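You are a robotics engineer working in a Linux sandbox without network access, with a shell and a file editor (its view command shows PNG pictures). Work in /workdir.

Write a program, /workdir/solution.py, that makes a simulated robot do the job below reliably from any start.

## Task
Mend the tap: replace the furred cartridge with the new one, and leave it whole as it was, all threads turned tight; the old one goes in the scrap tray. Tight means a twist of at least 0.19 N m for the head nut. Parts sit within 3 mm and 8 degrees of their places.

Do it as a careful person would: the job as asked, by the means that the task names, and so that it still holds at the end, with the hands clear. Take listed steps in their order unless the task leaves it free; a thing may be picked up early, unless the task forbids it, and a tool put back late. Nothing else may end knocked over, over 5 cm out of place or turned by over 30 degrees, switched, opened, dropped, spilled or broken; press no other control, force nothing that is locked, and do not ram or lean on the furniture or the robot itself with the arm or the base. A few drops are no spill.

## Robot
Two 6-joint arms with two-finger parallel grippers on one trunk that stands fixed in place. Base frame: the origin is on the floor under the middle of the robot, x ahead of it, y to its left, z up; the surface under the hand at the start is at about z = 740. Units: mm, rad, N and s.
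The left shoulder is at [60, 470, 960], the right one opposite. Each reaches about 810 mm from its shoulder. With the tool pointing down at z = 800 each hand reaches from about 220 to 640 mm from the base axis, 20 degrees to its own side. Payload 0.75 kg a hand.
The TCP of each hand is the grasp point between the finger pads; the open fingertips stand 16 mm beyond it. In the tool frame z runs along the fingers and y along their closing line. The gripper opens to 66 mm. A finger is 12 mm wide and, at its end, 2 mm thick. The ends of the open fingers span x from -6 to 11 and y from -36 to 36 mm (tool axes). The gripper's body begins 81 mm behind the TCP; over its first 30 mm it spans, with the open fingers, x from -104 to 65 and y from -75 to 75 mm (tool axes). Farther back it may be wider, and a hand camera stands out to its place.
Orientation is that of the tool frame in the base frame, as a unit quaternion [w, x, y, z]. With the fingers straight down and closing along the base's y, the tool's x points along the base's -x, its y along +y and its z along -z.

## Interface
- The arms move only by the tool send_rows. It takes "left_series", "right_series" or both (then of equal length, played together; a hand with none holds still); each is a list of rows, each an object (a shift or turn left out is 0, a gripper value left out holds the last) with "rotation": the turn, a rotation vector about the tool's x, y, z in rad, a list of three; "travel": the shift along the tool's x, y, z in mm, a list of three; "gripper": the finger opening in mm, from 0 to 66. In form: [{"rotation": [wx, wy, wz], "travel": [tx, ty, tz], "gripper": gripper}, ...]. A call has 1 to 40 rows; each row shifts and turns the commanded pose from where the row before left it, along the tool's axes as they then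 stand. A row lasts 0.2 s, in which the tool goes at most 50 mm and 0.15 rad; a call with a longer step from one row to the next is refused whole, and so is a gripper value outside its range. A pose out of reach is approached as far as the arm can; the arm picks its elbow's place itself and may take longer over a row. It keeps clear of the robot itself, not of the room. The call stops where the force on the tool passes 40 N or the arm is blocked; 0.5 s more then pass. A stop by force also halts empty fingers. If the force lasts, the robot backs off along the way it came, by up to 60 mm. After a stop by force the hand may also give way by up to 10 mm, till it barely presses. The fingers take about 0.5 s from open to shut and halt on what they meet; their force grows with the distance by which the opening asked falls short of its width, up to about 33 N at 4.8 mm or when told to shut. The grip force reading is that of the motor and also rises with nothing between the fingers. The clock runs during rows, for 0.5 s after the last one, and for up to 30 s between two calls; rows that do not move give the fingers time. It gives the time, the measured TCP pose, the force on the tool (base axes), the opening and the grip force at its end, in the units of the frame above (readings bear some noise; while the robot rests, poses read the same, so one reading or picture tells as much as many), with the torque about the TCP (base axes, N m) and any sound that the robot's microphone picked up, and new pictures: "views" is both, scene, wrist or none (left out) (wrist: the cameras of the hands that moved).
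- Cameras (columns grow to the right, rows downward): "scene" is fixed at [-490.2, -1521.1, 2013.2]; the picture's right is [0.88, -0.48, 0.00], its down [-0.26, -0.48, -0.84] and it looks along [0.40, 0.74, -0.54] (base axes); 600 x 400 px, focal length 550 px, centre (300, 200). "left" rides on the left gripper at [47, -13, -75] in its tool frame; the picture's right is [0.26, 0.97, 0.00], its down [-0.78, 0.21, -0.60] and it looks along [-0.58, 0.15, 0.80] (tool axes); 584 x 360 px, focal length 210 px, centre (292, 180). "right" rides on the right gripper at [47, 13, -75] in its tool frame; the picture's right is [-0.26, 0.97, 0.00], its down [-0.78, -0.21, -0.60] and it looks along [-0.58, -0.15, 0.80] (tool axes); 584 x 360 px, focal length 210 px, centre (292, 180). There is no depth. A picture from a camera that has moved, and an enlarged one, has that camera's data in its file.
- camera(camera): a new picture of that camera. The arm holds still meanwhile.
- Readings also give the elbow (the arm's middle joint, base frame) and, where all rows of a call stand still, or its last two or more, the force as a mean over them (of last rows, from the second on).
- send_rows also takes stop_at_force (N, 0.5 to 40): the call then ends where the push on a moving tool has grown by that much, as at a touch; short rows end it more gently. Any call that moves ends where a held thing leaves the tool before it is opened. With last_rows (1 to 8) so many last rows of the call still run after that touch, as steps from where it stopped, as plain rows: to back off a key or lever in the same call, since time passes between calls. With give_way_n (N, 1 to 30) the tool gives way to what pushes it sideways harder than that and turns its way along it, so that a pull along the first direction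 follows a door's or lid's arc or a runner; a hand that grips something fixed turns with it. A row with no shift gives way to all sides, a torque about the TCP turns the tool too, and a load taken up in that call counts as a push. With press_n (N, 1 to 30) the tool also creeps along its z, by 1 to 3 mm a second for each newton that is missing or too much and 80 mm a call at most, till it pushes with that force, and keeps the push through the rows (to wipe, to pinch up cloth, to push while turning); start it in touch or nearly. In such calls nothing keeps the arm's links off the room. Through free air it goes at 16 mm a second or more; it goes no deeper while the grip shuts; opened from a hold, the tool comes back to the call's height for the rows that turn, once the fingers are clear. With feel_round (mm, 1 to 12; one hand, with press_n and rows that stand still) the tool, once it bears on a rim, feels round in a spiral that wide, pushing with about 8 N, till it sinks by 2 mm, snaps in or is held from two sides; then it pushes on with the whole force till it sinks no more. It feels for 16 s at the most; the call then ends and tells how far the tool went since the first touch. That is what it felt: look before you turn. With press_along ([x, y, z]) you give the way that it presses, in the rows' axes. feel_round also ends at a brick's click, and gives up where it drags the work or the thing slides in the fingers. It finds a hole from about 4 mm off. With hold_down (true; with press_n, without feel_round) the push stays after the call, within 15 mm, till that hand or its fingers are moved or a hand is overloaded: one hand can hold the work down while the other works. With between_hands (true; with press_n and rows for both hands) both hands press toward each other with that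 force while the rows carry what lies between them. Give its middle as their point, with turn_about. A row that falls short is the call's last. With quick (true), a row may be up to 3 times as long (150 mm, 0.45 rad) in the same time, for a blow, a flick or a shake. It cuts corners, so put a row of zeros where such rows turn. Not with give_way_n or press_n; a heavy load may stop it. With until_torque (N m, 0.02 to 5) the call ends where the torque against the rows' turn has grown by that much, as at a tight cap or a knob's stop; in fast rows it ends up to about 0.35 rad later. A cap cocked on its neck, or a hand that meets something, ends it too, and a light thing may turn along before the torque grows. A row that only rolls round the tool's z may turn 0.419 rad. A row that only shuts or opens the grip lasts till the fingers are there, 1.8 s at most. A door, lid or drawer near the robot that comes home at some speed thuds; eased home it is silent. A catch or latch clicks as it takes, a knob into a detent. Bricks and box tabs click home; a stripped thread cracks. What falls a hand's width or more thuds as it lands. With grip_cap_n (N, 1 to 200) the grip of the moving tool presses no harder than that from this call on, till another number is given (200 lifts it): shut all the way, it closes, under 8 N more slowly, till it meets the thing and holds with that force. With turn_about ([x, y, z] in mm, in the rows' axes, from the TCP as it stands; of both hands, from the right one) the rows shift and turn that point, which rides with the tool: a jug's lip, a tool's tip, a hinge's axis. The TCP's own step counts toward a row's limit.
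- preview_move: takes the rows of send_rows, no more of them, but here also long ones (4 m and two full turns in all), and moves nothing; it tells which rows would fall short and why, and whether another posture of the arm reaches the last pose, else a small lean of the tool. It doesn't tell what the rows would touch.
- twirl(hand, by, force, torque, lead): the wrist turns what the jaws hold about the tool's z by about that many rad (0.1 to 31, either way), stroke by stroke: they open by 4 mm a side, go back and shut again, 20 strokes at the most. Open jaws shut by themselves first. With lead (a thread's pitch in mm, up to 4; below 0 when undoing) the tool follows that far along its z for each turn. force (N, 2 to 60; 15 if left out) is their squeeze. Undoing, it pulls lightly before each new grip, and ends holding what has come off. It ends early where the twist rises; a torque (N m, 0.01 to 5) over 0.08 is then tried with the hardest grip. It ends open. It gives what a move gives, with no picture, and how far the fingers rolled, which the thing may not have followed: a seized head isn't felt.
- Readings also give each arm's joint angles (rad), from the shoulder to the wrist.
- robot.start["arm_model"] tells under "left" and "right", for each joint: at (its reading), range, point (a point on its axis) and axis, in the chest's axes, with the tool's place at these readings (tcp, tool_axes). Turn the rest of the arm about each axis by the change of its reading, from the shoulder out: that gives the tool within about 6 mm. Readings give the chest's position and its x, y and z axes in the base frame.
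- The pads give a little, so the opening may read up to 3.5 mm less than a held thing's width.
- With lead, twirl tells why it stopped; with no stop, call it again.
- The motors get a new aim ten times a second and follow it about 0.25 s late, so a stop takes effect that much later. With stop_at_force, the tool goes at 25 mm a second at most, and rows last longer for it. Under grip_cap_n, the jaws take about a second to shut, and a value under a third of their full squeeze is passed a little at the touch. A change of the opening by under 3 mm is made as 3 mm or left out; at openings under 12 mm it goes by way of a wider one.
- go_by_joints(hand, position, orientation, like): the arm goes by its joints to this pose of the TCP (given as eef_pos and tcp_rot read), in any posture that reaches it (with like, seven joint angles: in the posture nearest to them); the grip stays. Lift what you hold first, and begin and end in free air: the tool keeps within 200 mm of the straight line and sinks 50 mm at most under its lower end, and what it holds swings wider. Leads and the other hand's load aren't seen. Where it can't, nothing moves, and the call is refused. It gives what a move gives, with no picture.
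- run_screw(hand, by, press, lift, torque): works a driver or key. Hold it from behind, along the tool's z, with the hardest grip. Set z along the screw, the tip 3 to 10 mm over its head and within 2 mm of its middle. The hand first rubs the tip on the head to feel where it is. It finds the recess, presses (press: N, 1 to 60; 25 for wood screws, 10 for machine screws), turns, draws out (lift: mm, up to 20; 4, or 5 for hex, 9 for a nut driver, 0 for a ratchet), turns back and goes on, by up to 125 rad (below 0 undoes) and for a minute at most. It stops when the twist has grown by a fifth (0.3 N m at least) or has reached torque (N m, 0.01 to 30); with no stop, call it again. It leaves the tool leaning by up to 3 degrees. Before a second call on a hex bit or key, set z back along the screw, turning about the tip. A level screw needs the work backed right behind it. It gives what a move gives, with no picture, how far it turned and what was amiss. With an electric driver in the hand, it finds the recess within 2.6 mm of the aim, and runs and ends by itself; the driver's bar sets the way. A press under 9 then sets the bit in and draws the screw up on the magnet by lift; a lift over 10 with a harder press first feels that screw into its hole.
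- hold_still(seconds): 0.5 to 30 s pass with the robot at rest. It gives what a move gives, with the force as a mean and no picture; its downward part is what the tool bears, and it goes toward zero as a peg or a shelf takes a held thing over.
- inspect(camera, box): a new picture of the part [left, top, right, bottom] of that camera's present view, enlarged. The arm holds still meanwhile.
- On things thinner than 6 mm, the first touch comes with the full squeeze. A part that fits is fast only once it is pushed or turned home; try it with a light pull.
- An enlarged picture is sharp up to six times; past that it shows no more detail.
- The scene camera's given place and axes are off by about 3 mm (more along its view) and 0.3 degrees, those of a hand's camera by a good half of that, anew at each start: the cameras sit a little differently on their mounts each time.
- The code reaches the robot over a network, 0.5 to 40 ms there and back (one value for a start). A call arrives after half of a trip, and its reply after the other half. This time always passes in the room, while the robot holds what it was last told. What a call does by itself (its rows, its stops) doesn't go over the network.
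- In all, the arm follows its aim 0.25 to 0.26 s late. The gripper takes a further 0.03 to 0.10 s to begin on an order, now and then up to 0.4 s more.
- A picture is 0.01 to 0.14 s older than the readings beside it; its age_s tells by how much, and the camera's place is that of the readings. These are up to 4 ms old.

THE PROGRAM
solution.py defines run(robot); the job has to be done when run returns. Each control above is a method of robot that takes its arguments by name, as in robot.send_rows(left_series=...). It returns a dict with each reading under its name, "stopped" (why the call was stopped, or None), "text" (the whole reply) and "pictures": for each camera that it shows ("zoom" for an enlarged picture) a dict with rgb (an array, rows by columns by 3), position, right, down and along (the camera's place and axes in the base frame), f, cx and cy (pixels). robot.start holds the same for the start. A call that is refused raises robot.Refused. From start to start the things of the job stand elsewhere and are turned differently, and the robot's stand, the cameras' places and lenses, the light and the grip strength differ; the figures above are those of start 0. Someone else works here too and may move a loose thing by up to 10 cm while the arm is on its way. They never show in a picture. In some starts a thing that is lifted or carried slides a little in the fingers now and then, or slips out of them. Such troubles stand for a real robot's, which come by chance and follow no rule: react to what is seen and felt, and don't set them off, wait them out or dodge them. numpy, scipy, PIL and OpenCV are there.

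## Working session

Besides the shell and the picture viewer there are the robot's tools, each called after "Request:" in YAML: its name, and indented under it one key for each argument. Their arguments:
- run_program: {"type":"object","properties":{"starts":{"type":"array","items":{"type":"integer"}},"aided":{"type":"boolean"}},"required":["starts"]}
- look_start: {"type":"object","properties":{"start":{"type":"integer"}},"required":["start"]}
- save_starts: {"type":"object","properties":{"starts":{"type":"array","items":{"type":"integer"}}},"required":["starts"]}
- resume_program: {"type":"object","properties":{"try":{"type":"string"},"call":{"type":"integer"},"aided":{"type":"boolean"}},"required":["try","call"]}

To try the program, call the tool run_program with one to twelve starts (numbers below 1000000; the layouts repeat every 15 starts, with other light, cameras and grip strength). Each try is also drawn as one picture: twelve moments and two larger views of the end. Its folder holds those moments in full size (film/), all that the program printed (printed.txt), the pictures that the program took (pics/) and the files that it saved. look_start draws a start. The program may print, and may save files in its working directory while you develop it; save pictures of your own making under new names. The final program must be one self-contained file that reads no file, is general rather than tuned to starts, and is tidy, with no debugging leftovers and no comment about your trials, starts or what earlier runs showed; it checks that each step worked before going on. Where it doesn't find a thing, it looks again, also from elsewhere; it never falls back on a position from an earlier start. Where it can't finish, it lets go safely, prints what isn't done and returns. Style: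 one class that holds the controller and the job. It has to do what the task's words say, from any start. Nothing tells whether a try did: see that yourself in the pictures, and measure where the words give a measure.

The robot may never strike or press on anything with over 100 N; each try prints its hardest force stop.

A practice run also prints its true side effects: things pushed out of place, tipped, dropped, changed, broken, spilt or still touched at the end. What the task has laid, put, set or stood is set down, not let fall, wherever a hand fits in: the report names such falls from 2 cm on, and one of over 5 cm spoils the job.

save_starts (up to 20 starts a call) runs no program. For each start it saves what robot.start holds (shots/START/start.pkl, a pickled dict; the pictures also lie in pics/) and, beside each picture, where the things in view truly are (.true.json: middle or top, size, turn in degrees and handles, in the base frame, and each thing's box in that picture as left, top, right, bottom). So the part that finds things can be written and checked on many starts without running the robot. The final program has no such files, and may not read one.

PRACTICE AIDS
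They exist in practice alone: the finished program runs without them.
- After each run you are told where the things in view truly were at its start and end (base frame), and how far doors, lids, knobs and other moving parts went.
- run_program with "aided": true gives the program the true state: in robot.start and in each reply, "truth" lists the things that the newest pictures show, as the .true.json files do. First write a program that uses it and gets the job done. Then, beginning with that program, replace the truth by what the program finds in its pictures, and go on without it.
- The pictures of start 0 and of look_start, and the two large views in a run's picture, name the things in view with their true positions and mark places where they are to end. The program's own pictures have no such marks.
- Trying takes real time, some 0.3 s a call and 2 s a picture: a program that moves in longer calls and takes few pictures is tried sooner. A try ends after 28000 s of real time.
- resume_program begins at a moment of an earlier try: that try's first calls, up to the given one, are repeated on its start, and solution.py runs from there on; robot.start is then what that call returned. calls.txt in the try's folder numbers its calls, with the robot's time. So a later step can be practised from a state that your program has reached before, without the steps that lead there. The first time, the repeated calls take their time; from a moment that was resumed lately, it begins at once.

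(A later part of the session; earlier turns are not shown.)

```bash
cd /workdir && cat runs/057_start411/printed.txt | head -20; sed -n '380,720p' runs/057_start411/calls.txt | awk '{printf "%s:%s:%s ", $1,$2,$4} END {print ""}' | fold -w 220 | head -50; ls runs/057_start411/pics | head -8; cat mont.py
```

```text
Trouble: the nut slipped out of the fingers.
Trouble: the right arm was stopped (out of reach).
Trouble: the spring is not on the stem.
Trouble: the spring is not to be seen.
Trouble: the spring is not to be seen.
Trouble: the spring is not to be seen.
Trouble: the spring is not to be seen.
Not done: free the hands; find the spring; fit the spring; feel the spring; fit the cap.
380:556.5:send_rows 381:557.3:send_rows 382:558.0:send_rows 383:558.7:send_rows 384:559.5:send_rows 385:560.2:send_rows 386:561.0:send_rows 387:561.7:send_rows 388:562.5:send_rows 389:563.2:send_rows 390:563.9:send_rows 
391:564.7:send_rows 392:565.4:send_rows 393:566.2:send_rows 394:566.9:send_rows 395:569.3:send_rows 396:571.7:send_rows 397:573.1:send_rows 398:576.0:send_rows 399:576.8:send_rows 400:576.8:inspect 401:578.5:send_rows 40
2:579.2:send_rows 403:579.2:inspect 404:582.3:send_rows 405:583.0:send_rows 406:583.8:send_rows 407:584.5:send_rows 408:585.2:send_rows 409:586.1:send_rows 410:587.5:send_rows 411:591.5:send_rows 412:591.6:inspect 413:59
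5.5:send_rows 414:598.9:send_rows 415:599.6:send_rows 416:599.7:inspect 417:600.9:inspect 418:602.6:send_rows 419:603.3:send_rows 420:604.1:send_rows 421:604.9:send_rows 422:605.7:send_rows 423:606.4:send_rows 424:607.2:
send_rows 425:607.9:send_rows 426:608.6:send_rows 427:609.4:send_rows 428:610.1:send_rows 429:610.9:send_rows 430:611.6:send_rows 431:612.4:send_rows 432:613.1:send_rows 433:613.9:send_rows 434:614.6:send_rows 435:615.3:
send_rows 436:616.1:send_rows 437:616.8:send_rows 438:617.5:send_rows 439:618.3:send_rows 440:619.0:send_rows 441:619.8:send_rows 442:620.7:send_rows 443:623.3:send_rows 444:624.7:send_rows 445:626.0:send_rows 446:626.0:
inspect 447:626.8:inspect 448:627.9:send_rows 449:628.7:send_rows 450:628.7:inspect 451:629.6:inspect 452:632.3:send_rows 453:635.9:send_rows 454:636.7:send_rows 455:637.5:send_rows 456:638.2:send_rows 457:639.7:send_row
s 458:640.5:send_rows 459:649.4:send_rows 460:650.2:send_rows 461:651.1:send_rows 462:655.1:send_rows 463:655.8:send_rows 464:656.5:send_rows 465:658.0:send_rows 466:658.7:send_rows 467:668.1:send_rows 468:668.9:send_row
s 469:669.8:send_rows 470:673.9:send_rows 471:674.7:send_rows 472:675.4:send_rows 473:676.2:send_rows 474:677.0:send_rows 475:677.7:send_rows 476:678.6:send_rows 477:680.0:send_rows 478:680.8:send_rows 479:689.3:send_row
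s 480:690.1:send_rows 481:691.0:send_rows 482:691.8:send_rows 483:695.9:send_rows 484:696.6:send_rows 485:697.6:send_rows 486:698.3:send_rows 487:699.3:send_rows 488:700.1:send_rows 489:700.9:send_rows 490:701.6:send_row
s 491:702.3:send_rows 492:703.8:send_rows 493:704.5:send_rows 494:713.9:send_rows 495:714.6:send_rows 496:715.6:send_rows 497:719.7:send_rows 498:720.5:send_rows 499:721.2:send_rows 500:722.0:send_rows 501:722.7:send_row
s 502:724.1:send_rows 503:724.9:send_rows 504:734.6:send_rows 505:735.3:send_rows 506:736.1:send_rows 507:736.8:send_rows 508:737.6:send_rows 509:738.3:send_rows 510:739.0:send_rows 511:739.8:send_rows 512:740.5:send_row
s 513:741.5:send_rows 514:742.5:send_rows 515:745.2:send_rows 516:748.2:send_rows 517:748.3:inspect 518:749.2:inspect 519:750.9:send_rows 520:751.9:send_rows 521:751.9:inspect 522:752.7:inspect 523:754.9:send_rows 524:75
5.7:send_rows 525:756.4:send_rows 526:757.4:send_rows 527:758.3:send_rows 528:761.0:send_rows 529:761.7:send_rows 530:762.5:send_rows 531:763.2:send_rows 532:764.1:send_rows 533:765.1:send_rows 534:766.5:send_rows 535:76
8.1:send_rows 536:768.1:inspect 537:769.1:inspect 538:769.5:camera 539:769.5:inspect 540:776.5:send_rows 541:777.2:send_rows 542:777.3:inspect 543:778.0:inspect 544:778.4:camera 545:778.5:inspect 546:781.3:inspect 547:79
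0.1:send_rows 548:790.9:send_rows 549:790.9:inspect 550:791.5:inspect 551:791.8:camera 552:791.9:inspect 553:794.0:inspect 554:796.1:inspect 555:802.6:send_rows 556:803.4:send_rows 557:803.4:inspect 558:803.9:inspect 559
:804.2:camera 560:804.3:inspect 561:806.4:inspect 562:810.9:send_rows 563:811.6:send_rows 564:811.6:inspect 565:812.1:camera 566:812.2:inspect 567:814.5:inspect 568:816.6:inspect 569:818.9:inspect 570:825.0:send_rows 571
:828.6:send_rows 572:829.3:send_rows 573:829.4:inspect 574:829.8:camera 575:829.9:inspect 576:832.2:inspect 577:834.9:inspect 578:840.8:send_rows 579:842.9:send_rows 580:843.6:send_rows 581:843.7:inspect 582:844.2:camera
 583:844.3:inspect 584:846.6:inspect 585:849.0:inspect 586:851.5:inspect 587:856.0:send_rows 588:858.8:send_rows 589:859.6:send_rows 590:859.6:inspect 591:860.0:camera 592:860.0:inspect 593:862.7:inspect 594:865.0:inspec
t 595:867.4:inspect 596:872.4:send_rows 597:875.3:send_rows 598:876.1:send_rows 599:876.1:inspect 600:876.7:camera 601:879.7:send_rows 602:882.7:send_rows 603:883.4:send_rows 604:883.5:inspect 605:884.0:camera 606:886.6:
send_rows 607:887.4:send_rows 608:887.4:inspect 609:887.9:camera 610:888.0:inspect 611:890.3:inspect 612:892.7:inspect 613:897.4:send_rows 614:899.7:send_rows 615:900.5:send_rows 616:900.5:inspect 617:901.0:camera 618:90
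1.1:inspect 619:903.8:inspect 620:906.2:inspect 621:908.5:inspect 622:912.3:send_rows 623:913.0:send_rows 624:913.1:inspect 625:913.7:camera 626:913.8:inspect 627:916.2:inspect 628:918.8:inspect 629:921.9:inspect 630:926
.6:send_rows 631:927.4:send_rows 632:927.4:inspect 633:927.5:camera 634:927.6:inspect 635:930.6:inspect 636:933.5:inspect 637:936.6:inspect 638:944.2:send_rows 639:945.0:send_rows 640:945.0:inspect 641:945.7:inspect 642:
946.1:camera 643:946.1:inspect 644:948.1:inspect 645:950.5:inspect 646:955.2:send_rows 647:955.9:send_rows 648:955.9:inspect 649:956.6:camera 650:956.7:inspect 651:959.0:inspect 652:962.5:inspect 653:965.0:inspect 654:97
0.9:send_rows 655:974.5:send_rows 656:975.2:send_rows 657:975.3:inspect 658:975.9:camera 659:976.0:inspect 660:978.5:inspect 661:980.9:inspect 662:983.4:inspect 663:989.6:send_rows 664:992.1:send_rows 665:992.9:send_rows
 666:992.9:inspect 667:993.6:camera 668:993.7:inspect 669:996.7:inspect 670:999.7:inspect 671:1003.1:inspect 672:1008.2:send_rows 673:1011.4:send_rows 674:1012.1:send_rows 675:1012.1:inspect 676:1012.6:camera 677:1012.7:
inspect 678:1015.1:inspect 679:1017.5:inspect 680:1019.9:inspect 681:1025.6:send_rows 682:1028.3:send_rows 683:1029.0:send_rows 684:1029.1:inspect 685:1029.8:camera 686:1032.4:send_rows 687:1036.3:send_rows 688:1037.1:se
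nd_rows 689:1037.1:inspect 690:1037.7:camera 691:1040.5:send_rows 692:1041.2:send_rows 693:1041.3:inspect 694:1042.0:camera 695:1042.1:inspect 696:1044.7:inspect 697:1046.8:inspect 698:1049.9:inspect 699:1055.2:send_rows
 700:1058.0:send_rows 701:1058.7:send_rows 702:1058.7:inspect 703:1059.3:camera 704:1059.5:inspect 705:1062.1:inspect 706:1064.8:inspect 707:1067.5:inspect 708:1071.7:send_rows 709:1072.5:send_rows 710:1072.5:inspect 711
:1072.9:camera 712:1073.0:inspect 713:1074.9:inspect 714:1077.3:inspect 715:1080.0:inspect 716:1084.6:send_rows 717:1085.3:send_rows 718:1085.4:inspect 719:1086.0:camera 720:1086.1:inspect 
000_left.json
000_left.png
000_right.json
000_right.png
000_scene.json
000_scene.png
004_zoom.json
004_zoom.png
import sys
from PIL import Image, ImageDraw
def mont(out, files, cols=3, scale=1.0):
    ims=[Image.open(f).convert('RGB') for f in files]
    w=int(max(i.width for i in ims)*scale); h=int(max(i.height for i in ims)*scale)
    rows=(len(ims)+cols-1)//cols
    W=Image.new('RGB',(w*cols,h*rows))
    for k,(i,f) in enumerate(zip(ims,files)):
        if scale!=1: i=i.resize((int(i.width*scale),int(i.height*scale)),Image.LANCZOS)
        d=ImageDraw.Draw(i); d.rectangle([0,0,150,12],fill=(0,0,0)); d.text((2,0),f.split('/')[-1][:24],fill=(255,255,0))
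        W.paste(i,(w*(k%cols),h*(k//cols)))
    W.save(out)
if __name__=='__main__':
    mont(sys.argv[1], sys.argv[4:], int(sys.argv[2]), float(sys.argv[3]))
```

```bash
cd /workdir && ls runs/057_start411/pics/*zoom.png | awk -F/ '{print $NF}' | sort -n | awk -F_ '$1>=330 && $1<=545 {printf "%s ", $1} END {print ""}'; files=$(ls runs/057_start411/pics/*zoom.png | awk -F/ '{split($NF,a,"_"); if (a[1]>=345 && a[1]<=541) print $0}'); python3 mont.py m1.png 7 0.36 $files; python3 -c "
from PIL import Image; print(Image.open('m1.png').size)"
```

```text
356 357 362 378 380 381 383 384 387 390 391 392 393 398 403 407 408 446 449 458 462 463 493 494 497 498 
(1470, 516)
```

View /workdir/m1.png

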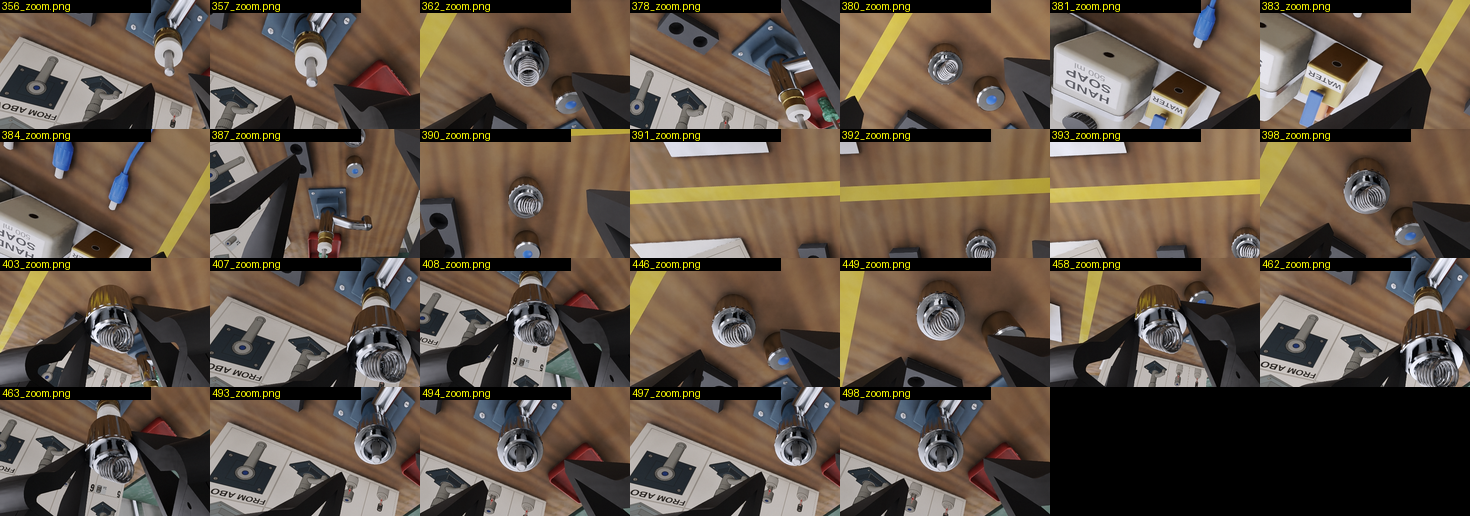

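```bash
cd /workdir && ls runs/057_start411/pics/*.png | awk -F/ '{print $NF}' | sort -n | awk -F_ '$1>=462 && $1<=600 {printf "%s ", $0} END {print ""}'; python3 mont.py m1.png 3 0.85 runs/057_start411/pics/{380,398,403,449,458,463}_zoom.png
```

```text
462_zoom.png 463_zoom.png 493_zoom.png 494_zoom.png 497_zoom.png 498_zoom.png 567_zoom.png 568_zoom.png 572_zoom.png 573_zoom.png 587_zoom.png 588_zoom.png 589_right.png 590_zoom.png 593_zoom.png 594_zoom.png 595_right.png 596_zoom.png 597_zoom.png 600_zoom.png 
```

View /workdir/m1.png

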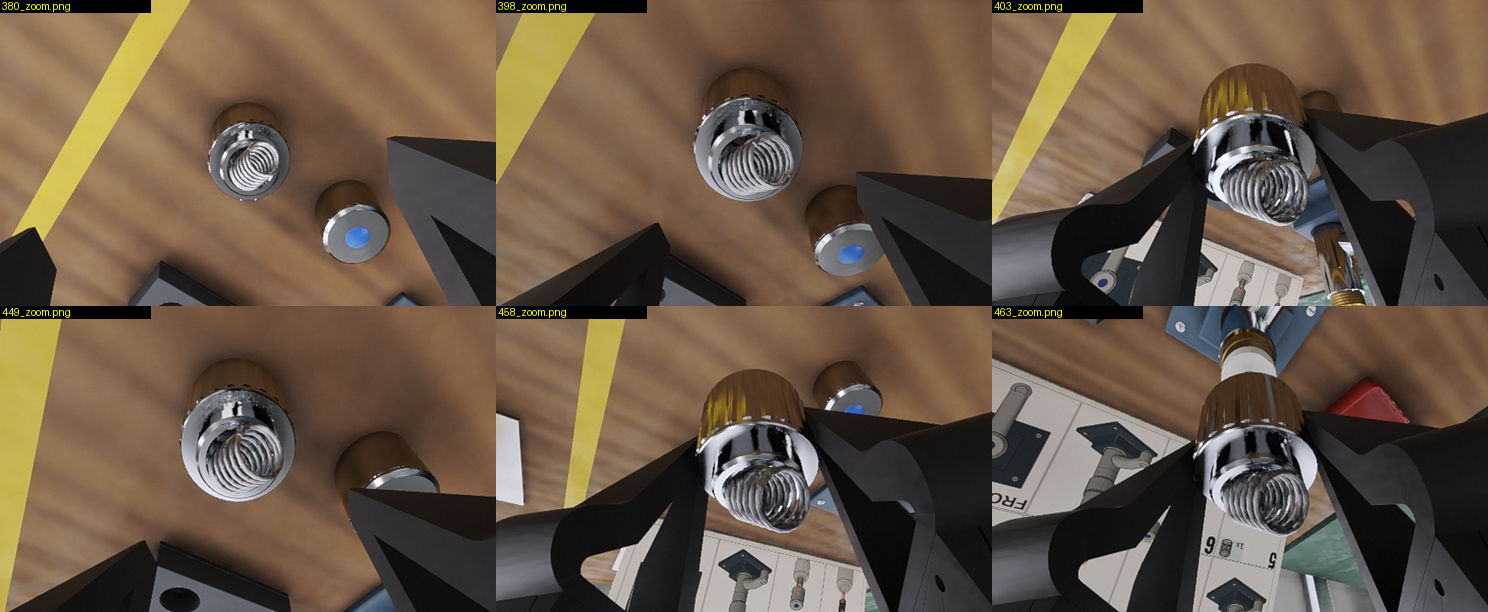

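```bash
cd /workdir && python3 mont.py m1.png 2 1.25 runs/057_start411/pics/{493_zoom,573_zoom,589_right,000_right}.png
```

```text
(no output)
```

View /workdir/m1.png

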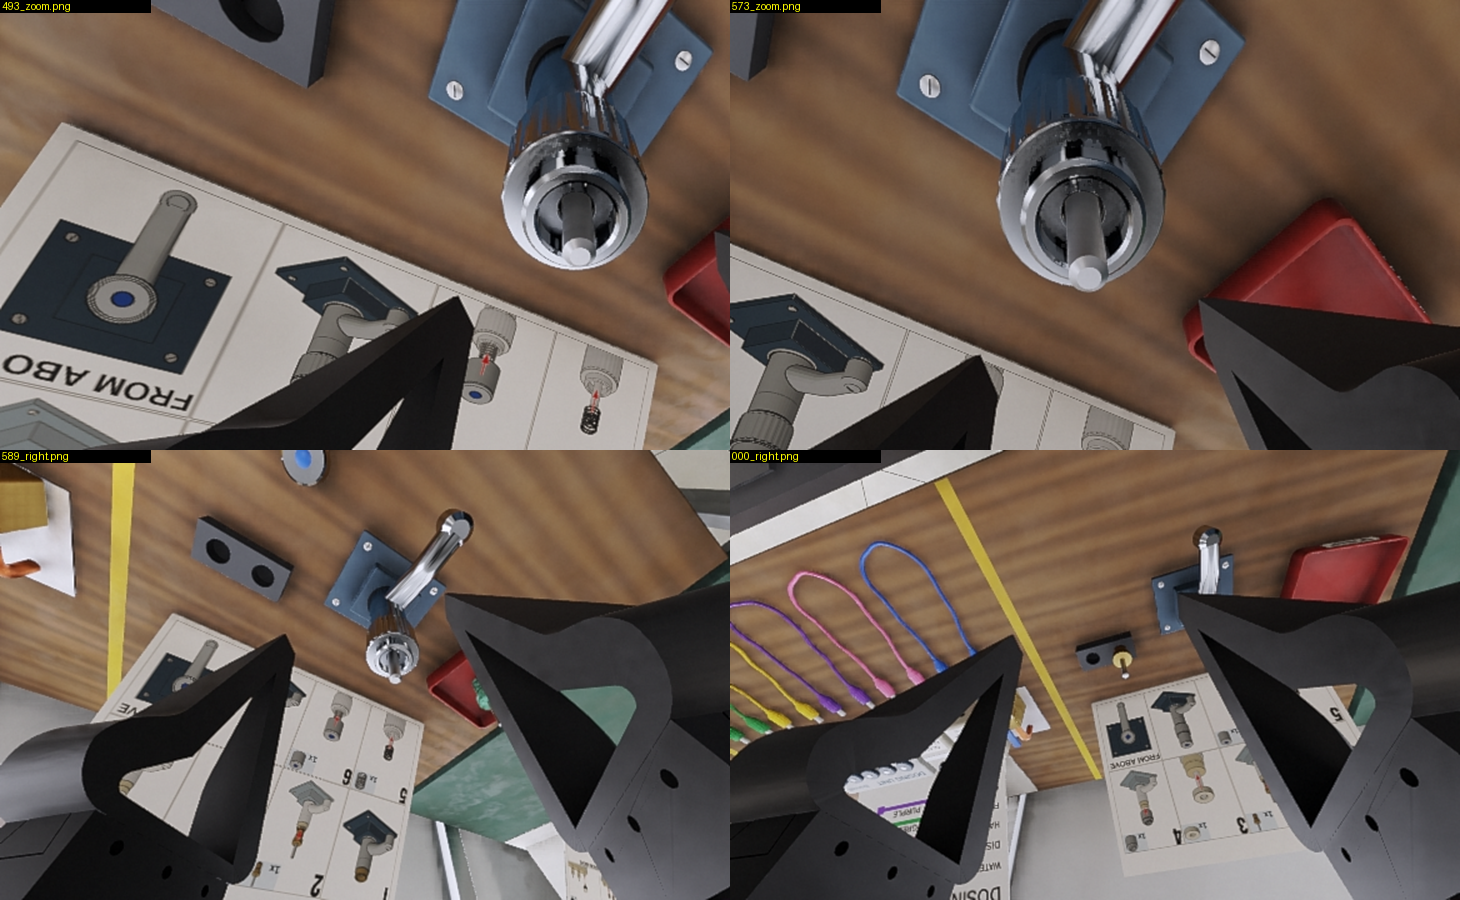

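```bash
cd /workdir && cat look.py
```

```text
    # ------------------------------------------------------------- looking

    def enlarge(self, arm, points, margin=6):
        """An enlarged picture of that part of the arm's view which holds the points."""
        whole = self.robot.start["pictures"][arm.name]
        size = np.array(whole["rgb"].shape[1::-1])
        pixels = np.clip(project(whole, true_camera(arm, arm.q), points), 0, size)
        low, high = pixels.min(0) - margin, pixels.max(0) + margin
        box = np.clip(((high - low) / size).max(), 1 / 6, 1) * size
        corner = np.clip((low + high - box) / 2, 0, size - box)
        box = [int(round(v)) for v in (*corner, *(corner + box))]
        return self.call("inspect", camera=arm.name, box=box)["pictures"]["zoom"]

    def whole_view(self, camera):
        return self.call("camera", camera=camera)["pictures"][camera]

    def match(self, arm, picture, outlines, pivot, spread, rounds=1):
        """Fits the outlines, less what the fingers hide of them, to a picture of the arm's camera."""
        camera = true_camera(arm, arm.q)
        tool = inverse(camera) @ self.pose(arm)

        def in_sight(view):
            eye = view[:3, 3]
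            return [(kind, points[seen], normals[seen]) for kind, points, normals in outlines(eye)
                    for seen in [~behind_fingers(points, eye, view @ tool, arm.gap)]]

        return fit(picture, camera, in_sight, pivot, spread, self.chance, rounds)

    def landmarks(self, eye):
        screws = [circle((38 * a, 48 * b, 9.3), 4.25, eye) for a in (1, -1) for b in (1, -1)]
        found = [("plate", *block((0, 0), (49.8, 59.8), 8.1, eye, 1.4)),
                 ("screw", *map(np.vstack, zip(*screws))),
                 ("grey", *block((50, -159.9), (21.9, 49.9), 21.8, eye)),
                 ("hole", *circle((50, -185, 21.8), 12.75, eye))]
        if self.is_at(self.new, HOLDER) and not self.rider(self.new):
            found.append(("brass", *circle((*HOLDER, 50), 15.45, eye)))
        tap = np.array(BODY + SPOUT + [(0, 0, 21, 0, self.top(part)) for part in self.parts if self.on_tap(part)])
        found = [(kind, points[seen], normals[seen]) for kind, points, normals in found
                 for seen in [~behind_posts(points, eye, tap)]]
        if not any(map(self.on_tap, self.parts)):
            found.append(("bore", *circle(UP * 122, 12.7, eye)))
        for part in [part for part in (self.cap, self.nut, self.ring, self.old, self.new) if self.is_at(part, AXIS)][:1]:
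            found += [line for line in lathe(part.drums, stand(UP * part.pose[2, 3], UP), eye) if line[0] != "any"]
        return found

    def camera_jacobian(self, arm, x):
        camera = true_camera(arm, arm.q, x)
        return camera, np.array([between(camera, true_camera(arm, arm.q, x + 1e-5 * e)) for e in np.eye(27)]).T / 1e-5

    def sight(self, arm, first=False):
        """Improves the arm's calibration by the outlines of the tap and the holder; returns whether it saw them."""
        outlines = self.landmarks(true_camera(arm, arm.q)[:3, 3])
        picture = self.enlarge(arm, np.vstack([line[1] for line in outlines]), 30 if first else 6)
        keep = np.ones(27)
        keep[6:12] = np.exp(-np.abs(arm.q - arm.q_seen).sum() / 1.5)
        arm.x, arm.cov, arm.q_seen = arm.x * keep, arm.cov * np.outer(keep, keep), arm.q.copy()
        arm.cov[6:12, 6:12] += np.diag((1 - keep[6:12] ** 2) * arm.slop ** 2)
        noise = np.diag(np.array([.1, .1, .1, 5e-4, 5e-4, 5e-4]) ** 2)
        prior, jacobian = self.camera_jacobian(arm, arm.x)
        found = self.match(arm, picture, self.landmarks, prior[:3, 3], jacobian @ arm.cov @ jacobian.T + noise, 5 if first else 2)
        if found.good < 25 or found.whole < (.4 if arm.hold is None else .33):
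            return False
        camera, x = inverse(found.motion) @ prior, arm.x
        for _ in range(3):
            at, jacobian = self.camera_jacobian(arm, x)
            spread = jacobian @ arm.cov @ jacobian.T + noise
            gain = arm.cov @ jacobian.T @ np.linalg.inv(spread)
            x = arm.x + gain @ (between(at, camera) + jacobian @ (x - arm.x))
        arm.x, arm.cov = x, arm.cov - gain @ (spread - found.spread) @ gain.T
        return True

    def find_tap(self):
        """The place of the tap's blue plate in the base frame, roughly."""
        low, high, total = np.array([150., -400.]), np.array([750., 400.]), 0
        for picture in self.views:
            score = slab_scores(picture, nudged(camera_frame(picture), -UP * TABLE_Z), blue, (50, 60), 0., 8., low, high)
            total = total + cv2.GaussianBlur(cv2.dilate(np.maximum(score, 0), np.ones((5, 5))), (0, 0), 4)
        return peak(total, low)

    def calibrate(self, arm):
        """Looks at the tap from several sides, to learn where the hand truly is."""
        self.reset(arm, self.find_tap())
        self.make_way(arm)
        bearing, far = self.bearing(arm, AXIS), np.linalg.norm(arm.x[15:17])
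        back, way, seen = max(50, far - 530), arm.x[15:17] / far, 0
        stations = [(0, 240, 0, 0), (0, 260, .5, 0), (0, 250, 1.3, 0), (0, 250, -.6, 0), (60, 230, 0, .35), (0, 240, 0, 0)]
        for more, z, turn, lean in stations:
            turn += self.chance.uniform(-.2, .2) * min(self.setbacks, 2)
            self.move(arm, tool_frame(np.r_[way * (back + more), z], bearing + turn * arm.side, lean), rest=1)
            seen += self.sight(arm, not seen)
        if seen < 4:
            self.views = [self.whole_view(camera) for camera in ("scene", "left", "right")]
            raise Trouble("the %s camera has not found the tap" % arm.name)
        arm.lean = self.lean_for(arm, AXIS)
        self.move(arm, tool_frame(np.r_[way * 25, CARRY_Z], self.bearing(arm, AXIS), arm.lean), rest=1)
        self.sight(arm)

    def look_at(self, arm, place, turn=0.):
        """Aims the hand's camera at a place from high up, with the fingers out of the way."""
        heading = self.bearing(arm, place) + turn
        way = place - 70 * np.array([np.cos(heading), np.sin(heading)]) - arm.x[15:17]
        self.make_way(arm)
        self.travel(arm, tool_frame(np.r_[arm.x[15:17] + unit(way) * np.clip(np.linalg.norm(way), 300, 525), 250], heading))
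        if arm.hold is None:
            self.grip(arm, 66)

    def locate_tray(self, arm):
        """Looks for the red tray; returns whether it is in view."""
        picture, camera = self.whole_view(arm.name), true_camera(arm, arm.q)
        low, high, turns = np.array([-250., 0.]), np.array([200., 420.]), np.arange(24) * np.pi / 24
        scores = np.array([slab_scores(picture, camera, red, TRAY_HALF + 1, turn, 26., low, high) for turn in turns])
        if self.tray is not None:  # in a poor view, it is likeliest to be where it was
            last = np.r_[np.arctan2(self.tray[1, 0], self.tray[0, 0]) / turns[1], (self.tray[:2, 3] - low) / 2.5]
            scores[tuple(last.round().astype(int))] += .1
        if scores.max() < .25:
            return False
        best = scores.max((1, 2)).argmax()
        self.tray = frame(np.r_[peak(scores[best], low), 0], rotm(UP * turns[best]))
        return True

    def find_tray(self):
        for place, turn in (((0, 180), 0), ((-60, 260), .6), ((-60, 120), -.6), ((40, 280), -.6)):
            self.look_at(self.left, np.array(place, float), turn)
            if self.locate_tray(self.left):
                return
        raise Trouble("the tray is not to be seen")

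    def examine(self, arm, part, guesses):
        """Fits the part to a close picture from each guess; returns the best fit, which is bare if it lacks the ring."""
        def outlines(drums, pose, eye):
            return lathe(drums, pose, eye) + [coil(pose, eye)] * (part is self.spring)

        (height, radius), camera = self.size(part), true_camera(arm, arm.q)
        radius, held = radius + 2 * np.sqrt(guesses[0].spread[:3, :3].max()), bool(arm.hold) and arm.hold.part is part
        box = [(x, y, z) for x in (-radius, radius) for y in (-radius, radius) for z in (-5, height + 10)]
        picture, fits = self.enlarge(arm, np.vstack([apply(guess.pose, box) for guess in guesses])), []
        for bare in [False] + [True] * (self.rider(part) is self.ring):
            for guess in guesses:
                lines = partial(outlines, part.drums if bare else self.drums(part), guess.pose)
                found = self.match(arm, picture, lines, guess.pivot, guess.spread)
                pose, rating = found.motion @ guess.pose, found.whole + found.share
                if part.name in STREAKS and abs(guess.pose[2, 2]) < .65:  # lying, their edges mirror the table
                    low, high, gain = STREAKS[part.name]
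                    rating += gain * ramp(streaks(picture, camera, pose, part.drums[0]), low, high) - .15
                rating = rating * ((found.share > .16 or held) and found.surprise < 5) - guess.doubt
                if part.sought:  # a find counts only if its edges enclose most of the part
                    outline = apply(found.motion, np.vstack([line[1] for line in lines(camera[:3, 3])]))
                    rating *= ramp(found.extent / (area(project(picture, camera, outline)) + 1), .4, .72)
                if "dot" in found.unseen and guess.pose[2, 2] > .8 and not held:  # only the dot tells that the cap is upright
                    rating /= 2
                fits.append(SimpleNamespace(rating=rating, pose=pose, middle=apply(pose, UP * part.waist[0]), bare=bare))
        return max(fits, key=lambda each: each.rating - .1 * each.bare)

    @staticmethod
    def guess(part, pose, spread, doubt=0.):
        """A guess at a part's pose: how far off it may be sideways, in height, in tilt and in turn, and how unlikely it is."""
        return SimpleNamespace(pose=pose, pivot=apply(pose, UP * part.waist[0]), doubt=doubt,
                               spread=np.diag(np.array(spread)[[0, 0, 1, 2, 2, 3]]) ** 2)

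    def accept(self, part, found):
        """Notes where a part was found, and whether its rider has left it."""
        upright, level = found.pose[2, 2] > .8, unit(found.pose[:3, 2] * [1, 1, 0])
        if self.rider(part) and (found.bare and upright or part is self.nut and not upright):
            self.lose(part.carries)
        lies_flat = -.2 < found.pose[2, 2] < 0
        self.put(part, stand(found.middle - level * part.waist[0], level) if lies_flat else found.pose)

    def locate(self, arm, part):
        """Looks whether and where exactly a part is."""
        if self.on_tap(part) or self.is_at(part, HOLDER):
            self.sight(arm)
        flat = min(abs(part.pose[2, 2] - level) for level in (1, -1)) < .01
        spread = (6, 1, .02, .01) if flat else (6, 1, .05, .12) if abs(part.pose[2, 2]) < .15 else (6, 3, .12, .12)
        guesses = [self.guess(part, part.pose, spread)]
        if part.name in ("cap", "nut") and not self.on_tap(part) and not self.rider(part):  # their ends are easily mixed up
            guesses.append(self.guess(part, self.resting(part, self.ground(self.middle(part)[:2]), -part.pose[:3, 2]), spread, .06))
        found = self.examine(arm, part, guesses)
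        excuses = bool(arm.hold) + (not self.stands(part)) + min(count_near(part.finds, found.middle, 10), 2)
        if found.rating < SEEN - .11 * excuses:
            self.put(part, part.pose, False)
            raise Trouble("the %s is not where it was" % part.name)
        self.accept(part, found)

    def check_hold(self, arm):
        """Looks how the held part sits in the fingers and whether it has slid down in them; returns whether it saw that."""
        hold, tool, guesses = arm.hold, self.pose(arm), []
        axes, pose = np.kron(np.eye(2), tool[:3, :3]), tool @ hold.local
        steady = self.stands(hold.part) and hold.part.name not in ("cap", "nut", "spring")  # and its tilt hardly shows
        for slide, scale, doubt in ((0, 1., 0.), (0, 2.5, .08), (12, 1.5, .08), (24, 1.5, .08)):
            sway = .015 if steady else .08 * scale
            spread = axes @ np.diag([3 * scale, .8, 3 * scale, .015, sway, .01]) ** 2 @ axes.T
            guesses.append(SimpleNamespace(pose=nudged(pose, -UP * slide), pivot=apply(tool, PAD), spread=spread, doubt=doubt))
        found = self.examine(arm, hold.part, guesses)
        if found.rating < SEEN - .12:
            return False
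        hold.local = inverse(tool) @ found.pose
        hold.slide += apply(pose, UP * hold.part.waist[0])[2] - found.middle[2]
        return True

    # ----------------------------------------------------------- searching

    def seats(self, part):
        """Feet of the free seats that the part may have fallen into."""
        if part is self.old or part is self.new:
            return [np.r_[place, z] for place, z in ((AXIS, part.home), (HOLDER, 4.))
                    if not self.is_at(self.old, place) and not self.is_at(self.new, place)]
        ledges = [apply(each.pose, UP * each.ledge) for each in self.parts
                  if each.carries is part and each.placed and self.stands(each)]
        return ledges if part is self.ring or part is self.spring else [UP * part.home]

    def odd_points(self, arm, place):
        """Points round the place at which something is seen that is neither the bench nor known, each with how striking it is."""
        picture, camera = self.whole_view(arm.name), true_camera(arm, arm.q)
        eye, low, height = camera[:3, 3], place - 200, 12.
        colours, inside = top_view(picture, camera, low, place + 200, height, 2.5)
        points = np.dstack([*(np.indices(inside.shape).T * 2.5 + low).T, np.full(inside.shape, height)])
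        hidden = behind_fingers(points[::3, ::3].reshape(-1, 3), eye, self.pose(arm), arm.gap).reshape(inside[::3, ::3].shape)
        hidden = cv2.dilate(cv2.resize(hidden.astype(np.uint8), inside.shape[::-1]), np.ones((5, 5)))
        for x, y, radius, bottom, top in self.posts():
            rims = np.vstack([circle((x, y, z), radius + 3, eye)[0] for z in (bottom, top + 3)]) - eye
            corners = (eye[:2] + rims[:, :2] * (height - eye[2]) / rims[:, 2:] - low) / 2.5
            cv2.fillConvexPoly(hidden, cv2.convexHull(corners[:, ::-1].astype(np.int32)), 1)
        x, y = (eye[:2] + (points - eye)[..., :2] * eye[2] / (eye[2] - height)).transpose(2, 0, 1)
        clear = inside & (hidden == 0) & (np.hypot(np.abs(x) - 38, np.abs(y) - 48) > 11) & (x > -232) & (x < 230)
        bare = np.median(colours[clear & (wood(colours) > .5)], 0)
        paler, yellower = redness(bare) - redness(colours), warmth(colours) - redness(colours) - warmth(bare) + redness(bare)
        odd = np.maximum(ramp(paler, .07, .14), ramp(yellower, .15, .3) * (paler > -.05))
        odd *= clear & ~large_areas((odd > .5) | ~clear)
        odd *= (np.abs(x) > 57) | (np.abs(y) > 67) | (light(colours) > .8 * light(bare)) & (blue(colours) < .5)
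        vivid = ramp(np.ptp(colours, axis=-1) / (colours.max(-1) + 1), .5, .65)
        score = blob(odd * np.where(np.abs(y) < 262, 1, .7 * (1 - vivid)))
        tops = np.argwhere((score == cv2.dilate(score, np.ones((21, 21)))) & (score > .1))
        return [(score[i, j], points[i, j]) for i, j in tops]

    def tumbles(self, part, eye, point):
        """Guesses at a part that is seen at the point: standing, lying, leaning, upturned or tipped onto its neck."""
        ways = [(0., 1, (8, 1.5, .02, .01), 0.), (1.52 if part.home == self.new.home else np.pi / 2, 12, (8, 1.5, .05, .18), .05),
                (.7, 6, (8, 4, .25, .25), .25)]
        ways += [(np.pi, 1, (8, 1.5, .02, .01), .1)] * (part is self.cap or part is self.nut)
        ways += [(2.24, 10, (8, 1.5, .08, .22), .1)] * (part is self.nut)
        guesses = []
        for tilt, count, spread, doubt in ways:
            for turn in np.arange(count) * 2 * np.pi / count:
                axis = rotm(UP * turn) @ [np.sin(tilt), 0, np.cos(tilt)]
                middle = apply(self.resting(part, self.ground(point[:2]), axis), UP * part.waist[0])
                place = eye[:2] + (point - eye)[:2] * (eye[2] - middle[2]) / (eye[2] - point[2])
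                guesses.append(self.guess(part, self.resting(part, self.ground(place), axis), spread, doubt))
        return guesses

    def scan(self, part, place, turn, hints, dull):
        """Fits a lost part to its seats, to the hints and to the oddest points round a place; dull ones count less."""
        arm = self.nearer(place)
        self.look_at(arm, place, turn)
        self.sight(arm)
        eye, posts, fits = true_camera(arm, arm.q)[:3, 3], self.posts(), []
        for foot in self.seats(part):
            if np.linalg.norm(foot[:2] - place) < 110:
                found = self.examine(arm, part, [self.guess(part, stand(foot, UP), (1.5, 3, .02, .01)),
                                                 self.guess(part, stand(foot + 10 * UP, UP), (4, 8, .15, .01), .25)])
                fits += [found] * bool(found.pose[2, 3] > foot[2] - (9 if part is self.nut else 3.5))
        odd = sorted(self.odd_points(arm, place), key=lambda each: -each[0] * .5 ** count_near(dull, each[1], 20))
        for point in (hints + [point for _, point in odd if not count_near(hints, point, 25)])[:4]:
            found = self.examine(arm, part, self.tumbles(part, eye, point))
            in_the_open = self.room(np.linspace(found.middle, eye, 80), posts)[:, :len(posts)].min() > -2
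            if in_the_open and found.rating > SEEN - .12:
                fits.append(found)
            else:
                dull.append(point)
        return [found for found in fits if found.rating > SEEN - .12]

    def search(self, part):
        """Looks for a lost part, first round the place where it was last; a doubtful find is looked at from another side."""
        def credit(found):
            agreeing = [other.rating for view in seen if all(each is not found for each in view) for other in view
                        if np.linalg.norm(other.middle - found.middle) < 8 and abs(other.pose[:3, 2] @ found.pose[:3, 2]) > .85]
            return found.rating + .5 * max(agreeing, default=0) - min(.3 * count_near(part.finds, found.middle, 20), .45)

        last, aside = np.clip(self.middle(part)[:2], [-150, -400], [80, 260]), self.chance.uniform(-.4, .4)
        places = sorted(LOOKOUTS, key=lambda place: np.linalg.norm(place - last))
        views = [(last, turn, []) for turn in (0, .9, -.9)] + [(place, turn, []) for turn in (.4, -.6) for place in places]
        part.sought, seen, dull = part.sought + 1, [], []
        while views:
            place, turn, hints = views.pop(0)
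            seen.append(self.scan(part, place, turn + aside, hints, dull))
            fits = sum(seen, [])
            best = max(fits, key=credit, default=None)
            if best and credit(best) > SEEN + (.4 if views else .08):
                part.sought = 0
                part.finds.append(best.middle)
                return self.accept(part, best)
            views[:0] = [(found.middle[:2], turn - np.copysign(.9, turn - .1), [found.middle]) for found in seen[-1]
                         if credit(found) > SEEN and count_near([each.middle for each in fits], found.middle, 25) < 3][:1]
        for other in self.parts:  # an unproven find on the table may be this part
            if other.finds and other.placed and self.top(other) < 50 and not self.over_tray(self.middle(other)):
                self.put(other, other.pose, False)
                other.sought = 1
        raise Trouble("the %s is not to be seen" % part.name)
```

```bash
cd /workdir && cat plan.py
```

```text
    # ------------------------------------------------------------ planning

    @staticmethod
    def bearing(arm, point):
        way = np.asarray(point)[:2] - arm.x[15:17]
        return np.arctan2(way[1], way[0])

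    @staticmethod
    def stretch(arm, pose):
        """Distance from the shoulder to the wrist."""
        return np.linalg.norm(apply(pose, [0, 0, -200]) - arm.x[15:18])

    def nearer(self, point):
        return min(self.arms, key=lambda arm: np.linalg.norm(point[:2] - arm.x[15:17]))

    @staticmethod
    def carry_z(arm):
        """The carrying height, which grows where a held part has slid down."""
        return CARRY_Z + (max(arm.hold.slide - 4, 0) if arm.hold else 0)

    def lean_for(self, arm, place):
        """The least lean at which the arm reaches over the place with ease."""
        point = np.r_[place[:2], CARRY_Z]
        return next((lean for lean in np.arange(0, 1.2, .05)
                     if self.stretch(arm, tool_frame(point, self.bearing(arm, point), lean)) < 586), 1.2)

    def hub(self, arm, place):
        """An easy pose at the carrying height over the place."""
        return tool_frame(np.r_[place[:2], self.carry_z(arm)], self.bearing(arm, place), self.lean_for(arm, place))

    def raised(self, arm, pose):
        """The pose lifted to the carrying height, or the hub if the arm can't keep that attitude up there."""
        high = nudged(pose, UP * max(self.carry_z(arm) - pose[2, 3], 0))
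        return self.hub(arm, pose[:2, 3]) if is_slanted(pose) or self.stretch(arm, high) > 594 else high

    def posts(self, but=None):
        """Upright posts that enclose all that stands about, but for the parts at one place."""
        posts = BODY + SPOUT + BLOCK
        for part in self.parts:
            height, radius = self.size(part)
            if part.placed and (but is None or np.linalg.norm((self.middle(part) - but)[:2]) > 12):
                along = np.linspace(10, height - 10, 1 if self.stands(part) else 4)
                posts += [(*point[:2], radius, 0, self.top(part)) for point in apply(part.pose, along[:, None] * UP)]
        if self.tray is not None:
            rim = [np.r_[TRAY_HALF * way, 0] for s in np.linspace(-1, 1, 9) for way in ((s, 1), (s, -1), (1, s), (-1, s))]
            posts += [(x, y, 4, 0, 30) for x, y, _ in apply(self.tray, rim)]
        return np.array(posts, float)

    def room(self, points, posts):
        """How far the points keep from each post, the leaflet, the robot's stand, and the neighbouring work."""
        x, y, z = points.T[..., None]
        beside = np.hypot(x - posts[:, 0], y - posts[:, 1]) - posts[:, 2]
        leaflet = max([95] + [self.middle(part)[0] + 20 for part in self.parts if part.placed])
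        return np.c_[np.maximum(beside, np.maximum(posts[:, 3] - z, z - posts[:, 4])),
                     (leaflet + .55 * z - x) * .85,
                     np.maximum(x - self.right.x[15] - 112, z - 135),
                     np.maximum(y + 300, np.minimum(z - 10, np.maximum(40 - x, z - 110)))]

    def effort(self, arm, poses, opening, posts, bound):
        """What speaks against coming down through these poses: little room, the reach, a straight wrist, an earlier stop."""
        def crowding(tools):
            room = self.room(np.vstack([apply(tool, hand_points(round(opening))) for tool in tools]), posts).min(0)
            return .04 * np.sort(np.maximum(15 - room, 0) ** 2)[-4:].sum()

        if crowding(poses) > bound:
            return np.inf
        path = [solve(arm, self.hub(arm, poses[0][:2, 3]), np.r_[arm.q[0], .5, 1., 0., 1.2, 0.])[0]]
        for goal in [self.raised(arm, poses[0])] + poses:
            more = route(arm, path[-1], goal, 40.)
            if more is None:
                return np.inf
            path += more
        tools = [true_tool(arm, q)[0] for q in path]
        barred = sum(any(np.linalg.norm(between(tool, pose) / np.repeat([50, .35], 3)) < 1 for tool in tools) for pose in arm.barred)
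        return (30 * max(.5 - min(q[4] for q in path), 0) + max(max(self.stretch(arm, tool) for tool in tools) - 594, 0)
                + crowding([tool for tool in tools if tool[2, 3] < CARRY_Z - 5]) + 80 * barred)

    def rank(self, options, effort, bound=300.):
        """Of the options (a cost and a choice), the least sum of cost and effort and its choice; setbacks make it vary."""
        best, least = None, min(cost for cost, _ in options)
        options = [(cost - least + self.chance.random() * min(.4 * self.setbacks, 2), choice) for cost, choice in options]
        for tried, (cost, choice) in enumerate(sorted(options, key=lambda option: option[0])):
            if cost + .01 * tried < bound:
                total = cost + effort(choice, bound - cost)
                bound, best = (total, choice) if total < bound else (bound, best)
        return bound, best

    def easiest(self, options, effort):
        choice = self.rank(options, effort)[1]
        if choice is None:
            raise Trouble("the arm finds no way to get there")
        return choice

    def headings(self, arm, point):
        """Headings that the wrist can take at the point, each with a cost."""
        return [(abs(turn + .1 * arm.side), self.bearing(arm, point) + turn) for turn in np.arange(-7, 8) * .25]

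    def grip_pose(self, part, heading, lean):
        """The tool's pose for a grip on the part, clear of the ground; a flat ring is taken with the fingertips."""
        local = [3.5 + 8 * lean, 0, 16] if part is self.ring and self.stands(part) else PAD
        pose = tool_frame(apply(part.pose, UP * self.hold_place(part)[0]), heading, lean, local)
        return nudged(pose, UP * max(2.5 - self.clearance(pose), 0))

    def clearance(self, tool):
        """The height of the hand's lowest point over the ground under the fingers."""
        return apply(tool, hand_points(0))[:, 2].min() - self.ground(tool[:2, 3])[2]

    def hold_place(self, part):
        return part.grip if self.stands(part) else part.waist

    def opening(self, part):
        return min(self.hold_place(part)[1] + 22, 64)

    def before(self, part, grip):
        """The pose from which the hand looks at the part and goes in for that grip."""
        return nudged(grip, (-grip[:3, 2] if is_slanted(grip) else UP) * (self.top(part) + 34 - grip[2, 3]))

    def holding(self, arm, point, heading):
        """The tool pose at which the held part rests on the point: upright, or laid if the hand can't lean that far."""
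        hold = arm.hold
        lean = np.clip(upright_lean(hold.local[:3, 2]) + hold.tilt, *LEANS)
        axis = tool_frame(point, heading, lean)[:3, :3] @ hold.local[:3, 2]
        return tool_frame(self.resting(hold.part, point, axis)[:3, 3], heading, lean, hold.local[:3, 3])

    def grips(self, arm, part):
        """Options of heading and lean for a grip, and their effort; those cost more from which the part can't be stood up."""
        point, axis = self.middle(part), part.pose[:3, 2]
        usual, posts, options = max(arm.lean, self.lean_for(arm, point)), self.posts(point), []
        along = [(0., np.arctan2(axis[1], axis[0]) + turn) for turn in (0, np.pi)]
        for cost, heading in self.headings(arm, point) if abs(axis[2]) > .96 else along:
            for lean in [usual] if self.is_at(part, AXIS) or self.is_at(part, HOLDER) else [usual, .3, .6, -.3, *LEANS]:
                local = tool_frame(point, heading, lean)[:3, :3].T @ axis
                turns = quarter_turns(local)
                leaning = (lean != usual) + 2 * abs(lean - usual) + 2 * abs(upright_lean(local) + turns * np.pi / 2 - usual)
                laying = abs(turns) * (part is not self.old) * (12 + 30 * part.times_laid)
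                options.append((cost + leaning + laying, (heading, lean)))

        def effort(choice, bound):
            grip = self.grip_pose(part, *choice)
            return self.effort(arm, [self.before(part, grip), grip], self.opening(part), posts, bound)

        return options, effort

    def rakes(self, arm, part):
        """Options of a start pose behind a part and a way away from the robot, and their effort."""
        point, (height, radius), options = self.middle(part), self.size(part), []
        for heading in (0., .35, -.35, .7, -.7):
            ahead = rotm(UP * heading)[:, 0]
            along = ahead @ part.pose[:3, 2]
            behind = max(-apply(part.pose, [0 * UP, height * UP]) @ ahead) + point @ ahead + radius * np.sqrt(1 - along ** 2)
            tips = self.ground(point[:2] - ahead[:2] * (behind + 9 + .3 * self.top(part)))
            options.append((abs(heading), (tool_frame(tips, heading, -.3, [0, 0, 18]), 65 * ahead)))

        def effort(choice, bound):
            start, way = choice
            return self.effort(arm, [self.before(part, start), start, nudged(start, way)], 12, self.posts(point), bound)

        return options, effort

    def placings(self, arm, spots, hover, taker=None):
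        """Options of point and heading for the held part, and their effort, with that of the arm that is to take it there."""
        hold = arm.hold

        def effort(choice, bound):
            point, heading = choice
            poses = [self.holding(arm, point + UP * height, heading) for height in (hover, 0)]
            total = self.effort(arm, poses, hold.gap + 20, self.posts(point), bound)
            if taker and total < bound:
                self.put(hold.part, self.at_rest(hold.part, poses[1] @ hold.local), False)
                total += self.rank(*self.grips(taker, hold.part), bound - total + 1)[0]
            return total

        return [(cost + more, (point, heading)) for cost, point in spots for more, heading in self.headings(arm, point)], effort

    def free_spots(self, arms):
        """Clear points of the table, each with a cost that grows where these arms reach it badly."""
        grid = np.array([(x, y) for x in range(-190, 31, 20) for y in range(-255, 236, 20)], float)
        room = np.min([self.room(np.c_[grid, np.full(len(grid), z)], self.posts()).min(1) for z in (20., 70.)], 0)
        return [(.02 * abs(x + 70) + .01 * abs(y + 135) + max(58 - free, 0) + max(140 - np.hypot(x, y), 0)
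                 + .3 * max(self.right.x[15] + 215 - x, 0)
                 + sum(20 * max(self.lean_for(arm, (x, y)) - .2, 0) for arm in arms), np.array([x, y, 0.]))
                for (x, y), free in zip(grid, room) if free > 30 and not self.over_tray([x, y, 0])]

    def travel(self, arm, goal, step=25.):
        """Goes to the goal pose by way of a height that clears everything."""
        start = self.pose(arm)
        way = between(start, goal)
        if np.linalg.norm(way[:2]) > 15 or np.linalg.norm(way[3:]) > .6:
            first, last = self.raised(arm, start), self.raised(arm, goal)
            if start[2, 3] < self.carry_z(arm) - 8:
                self.move(arm, first, 20.)
            if route(arm, arm.q, last, 40.) is None or np.linalg.norm(between(first, last)[3:]) > 2:
                self.move(arm, self.hub(arm, start[:2, 3]))
                self.move(arm, self.hub(arm, goal[:2, 3]))
            if goal[2, 3] < self.carry_z(arm) - 8:
                self.move(arm, last, 20.)
        self.move(arm, goal, step)

    def park(self, arm):
        rest = np.r_[arm.x[15:17] + [200, -150 * arm.side], 300]
        if np.linalg.norm(self.pose(arm)[:3, 3] - rest) > 30:
            self.travel(arm, tool_frame(rest, -.5 * arm.side))

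    def make_way(self, arm):
        """Takes the other arm out of this one's way."""
        self.park(self.left if arm is self.right else self.right)
```

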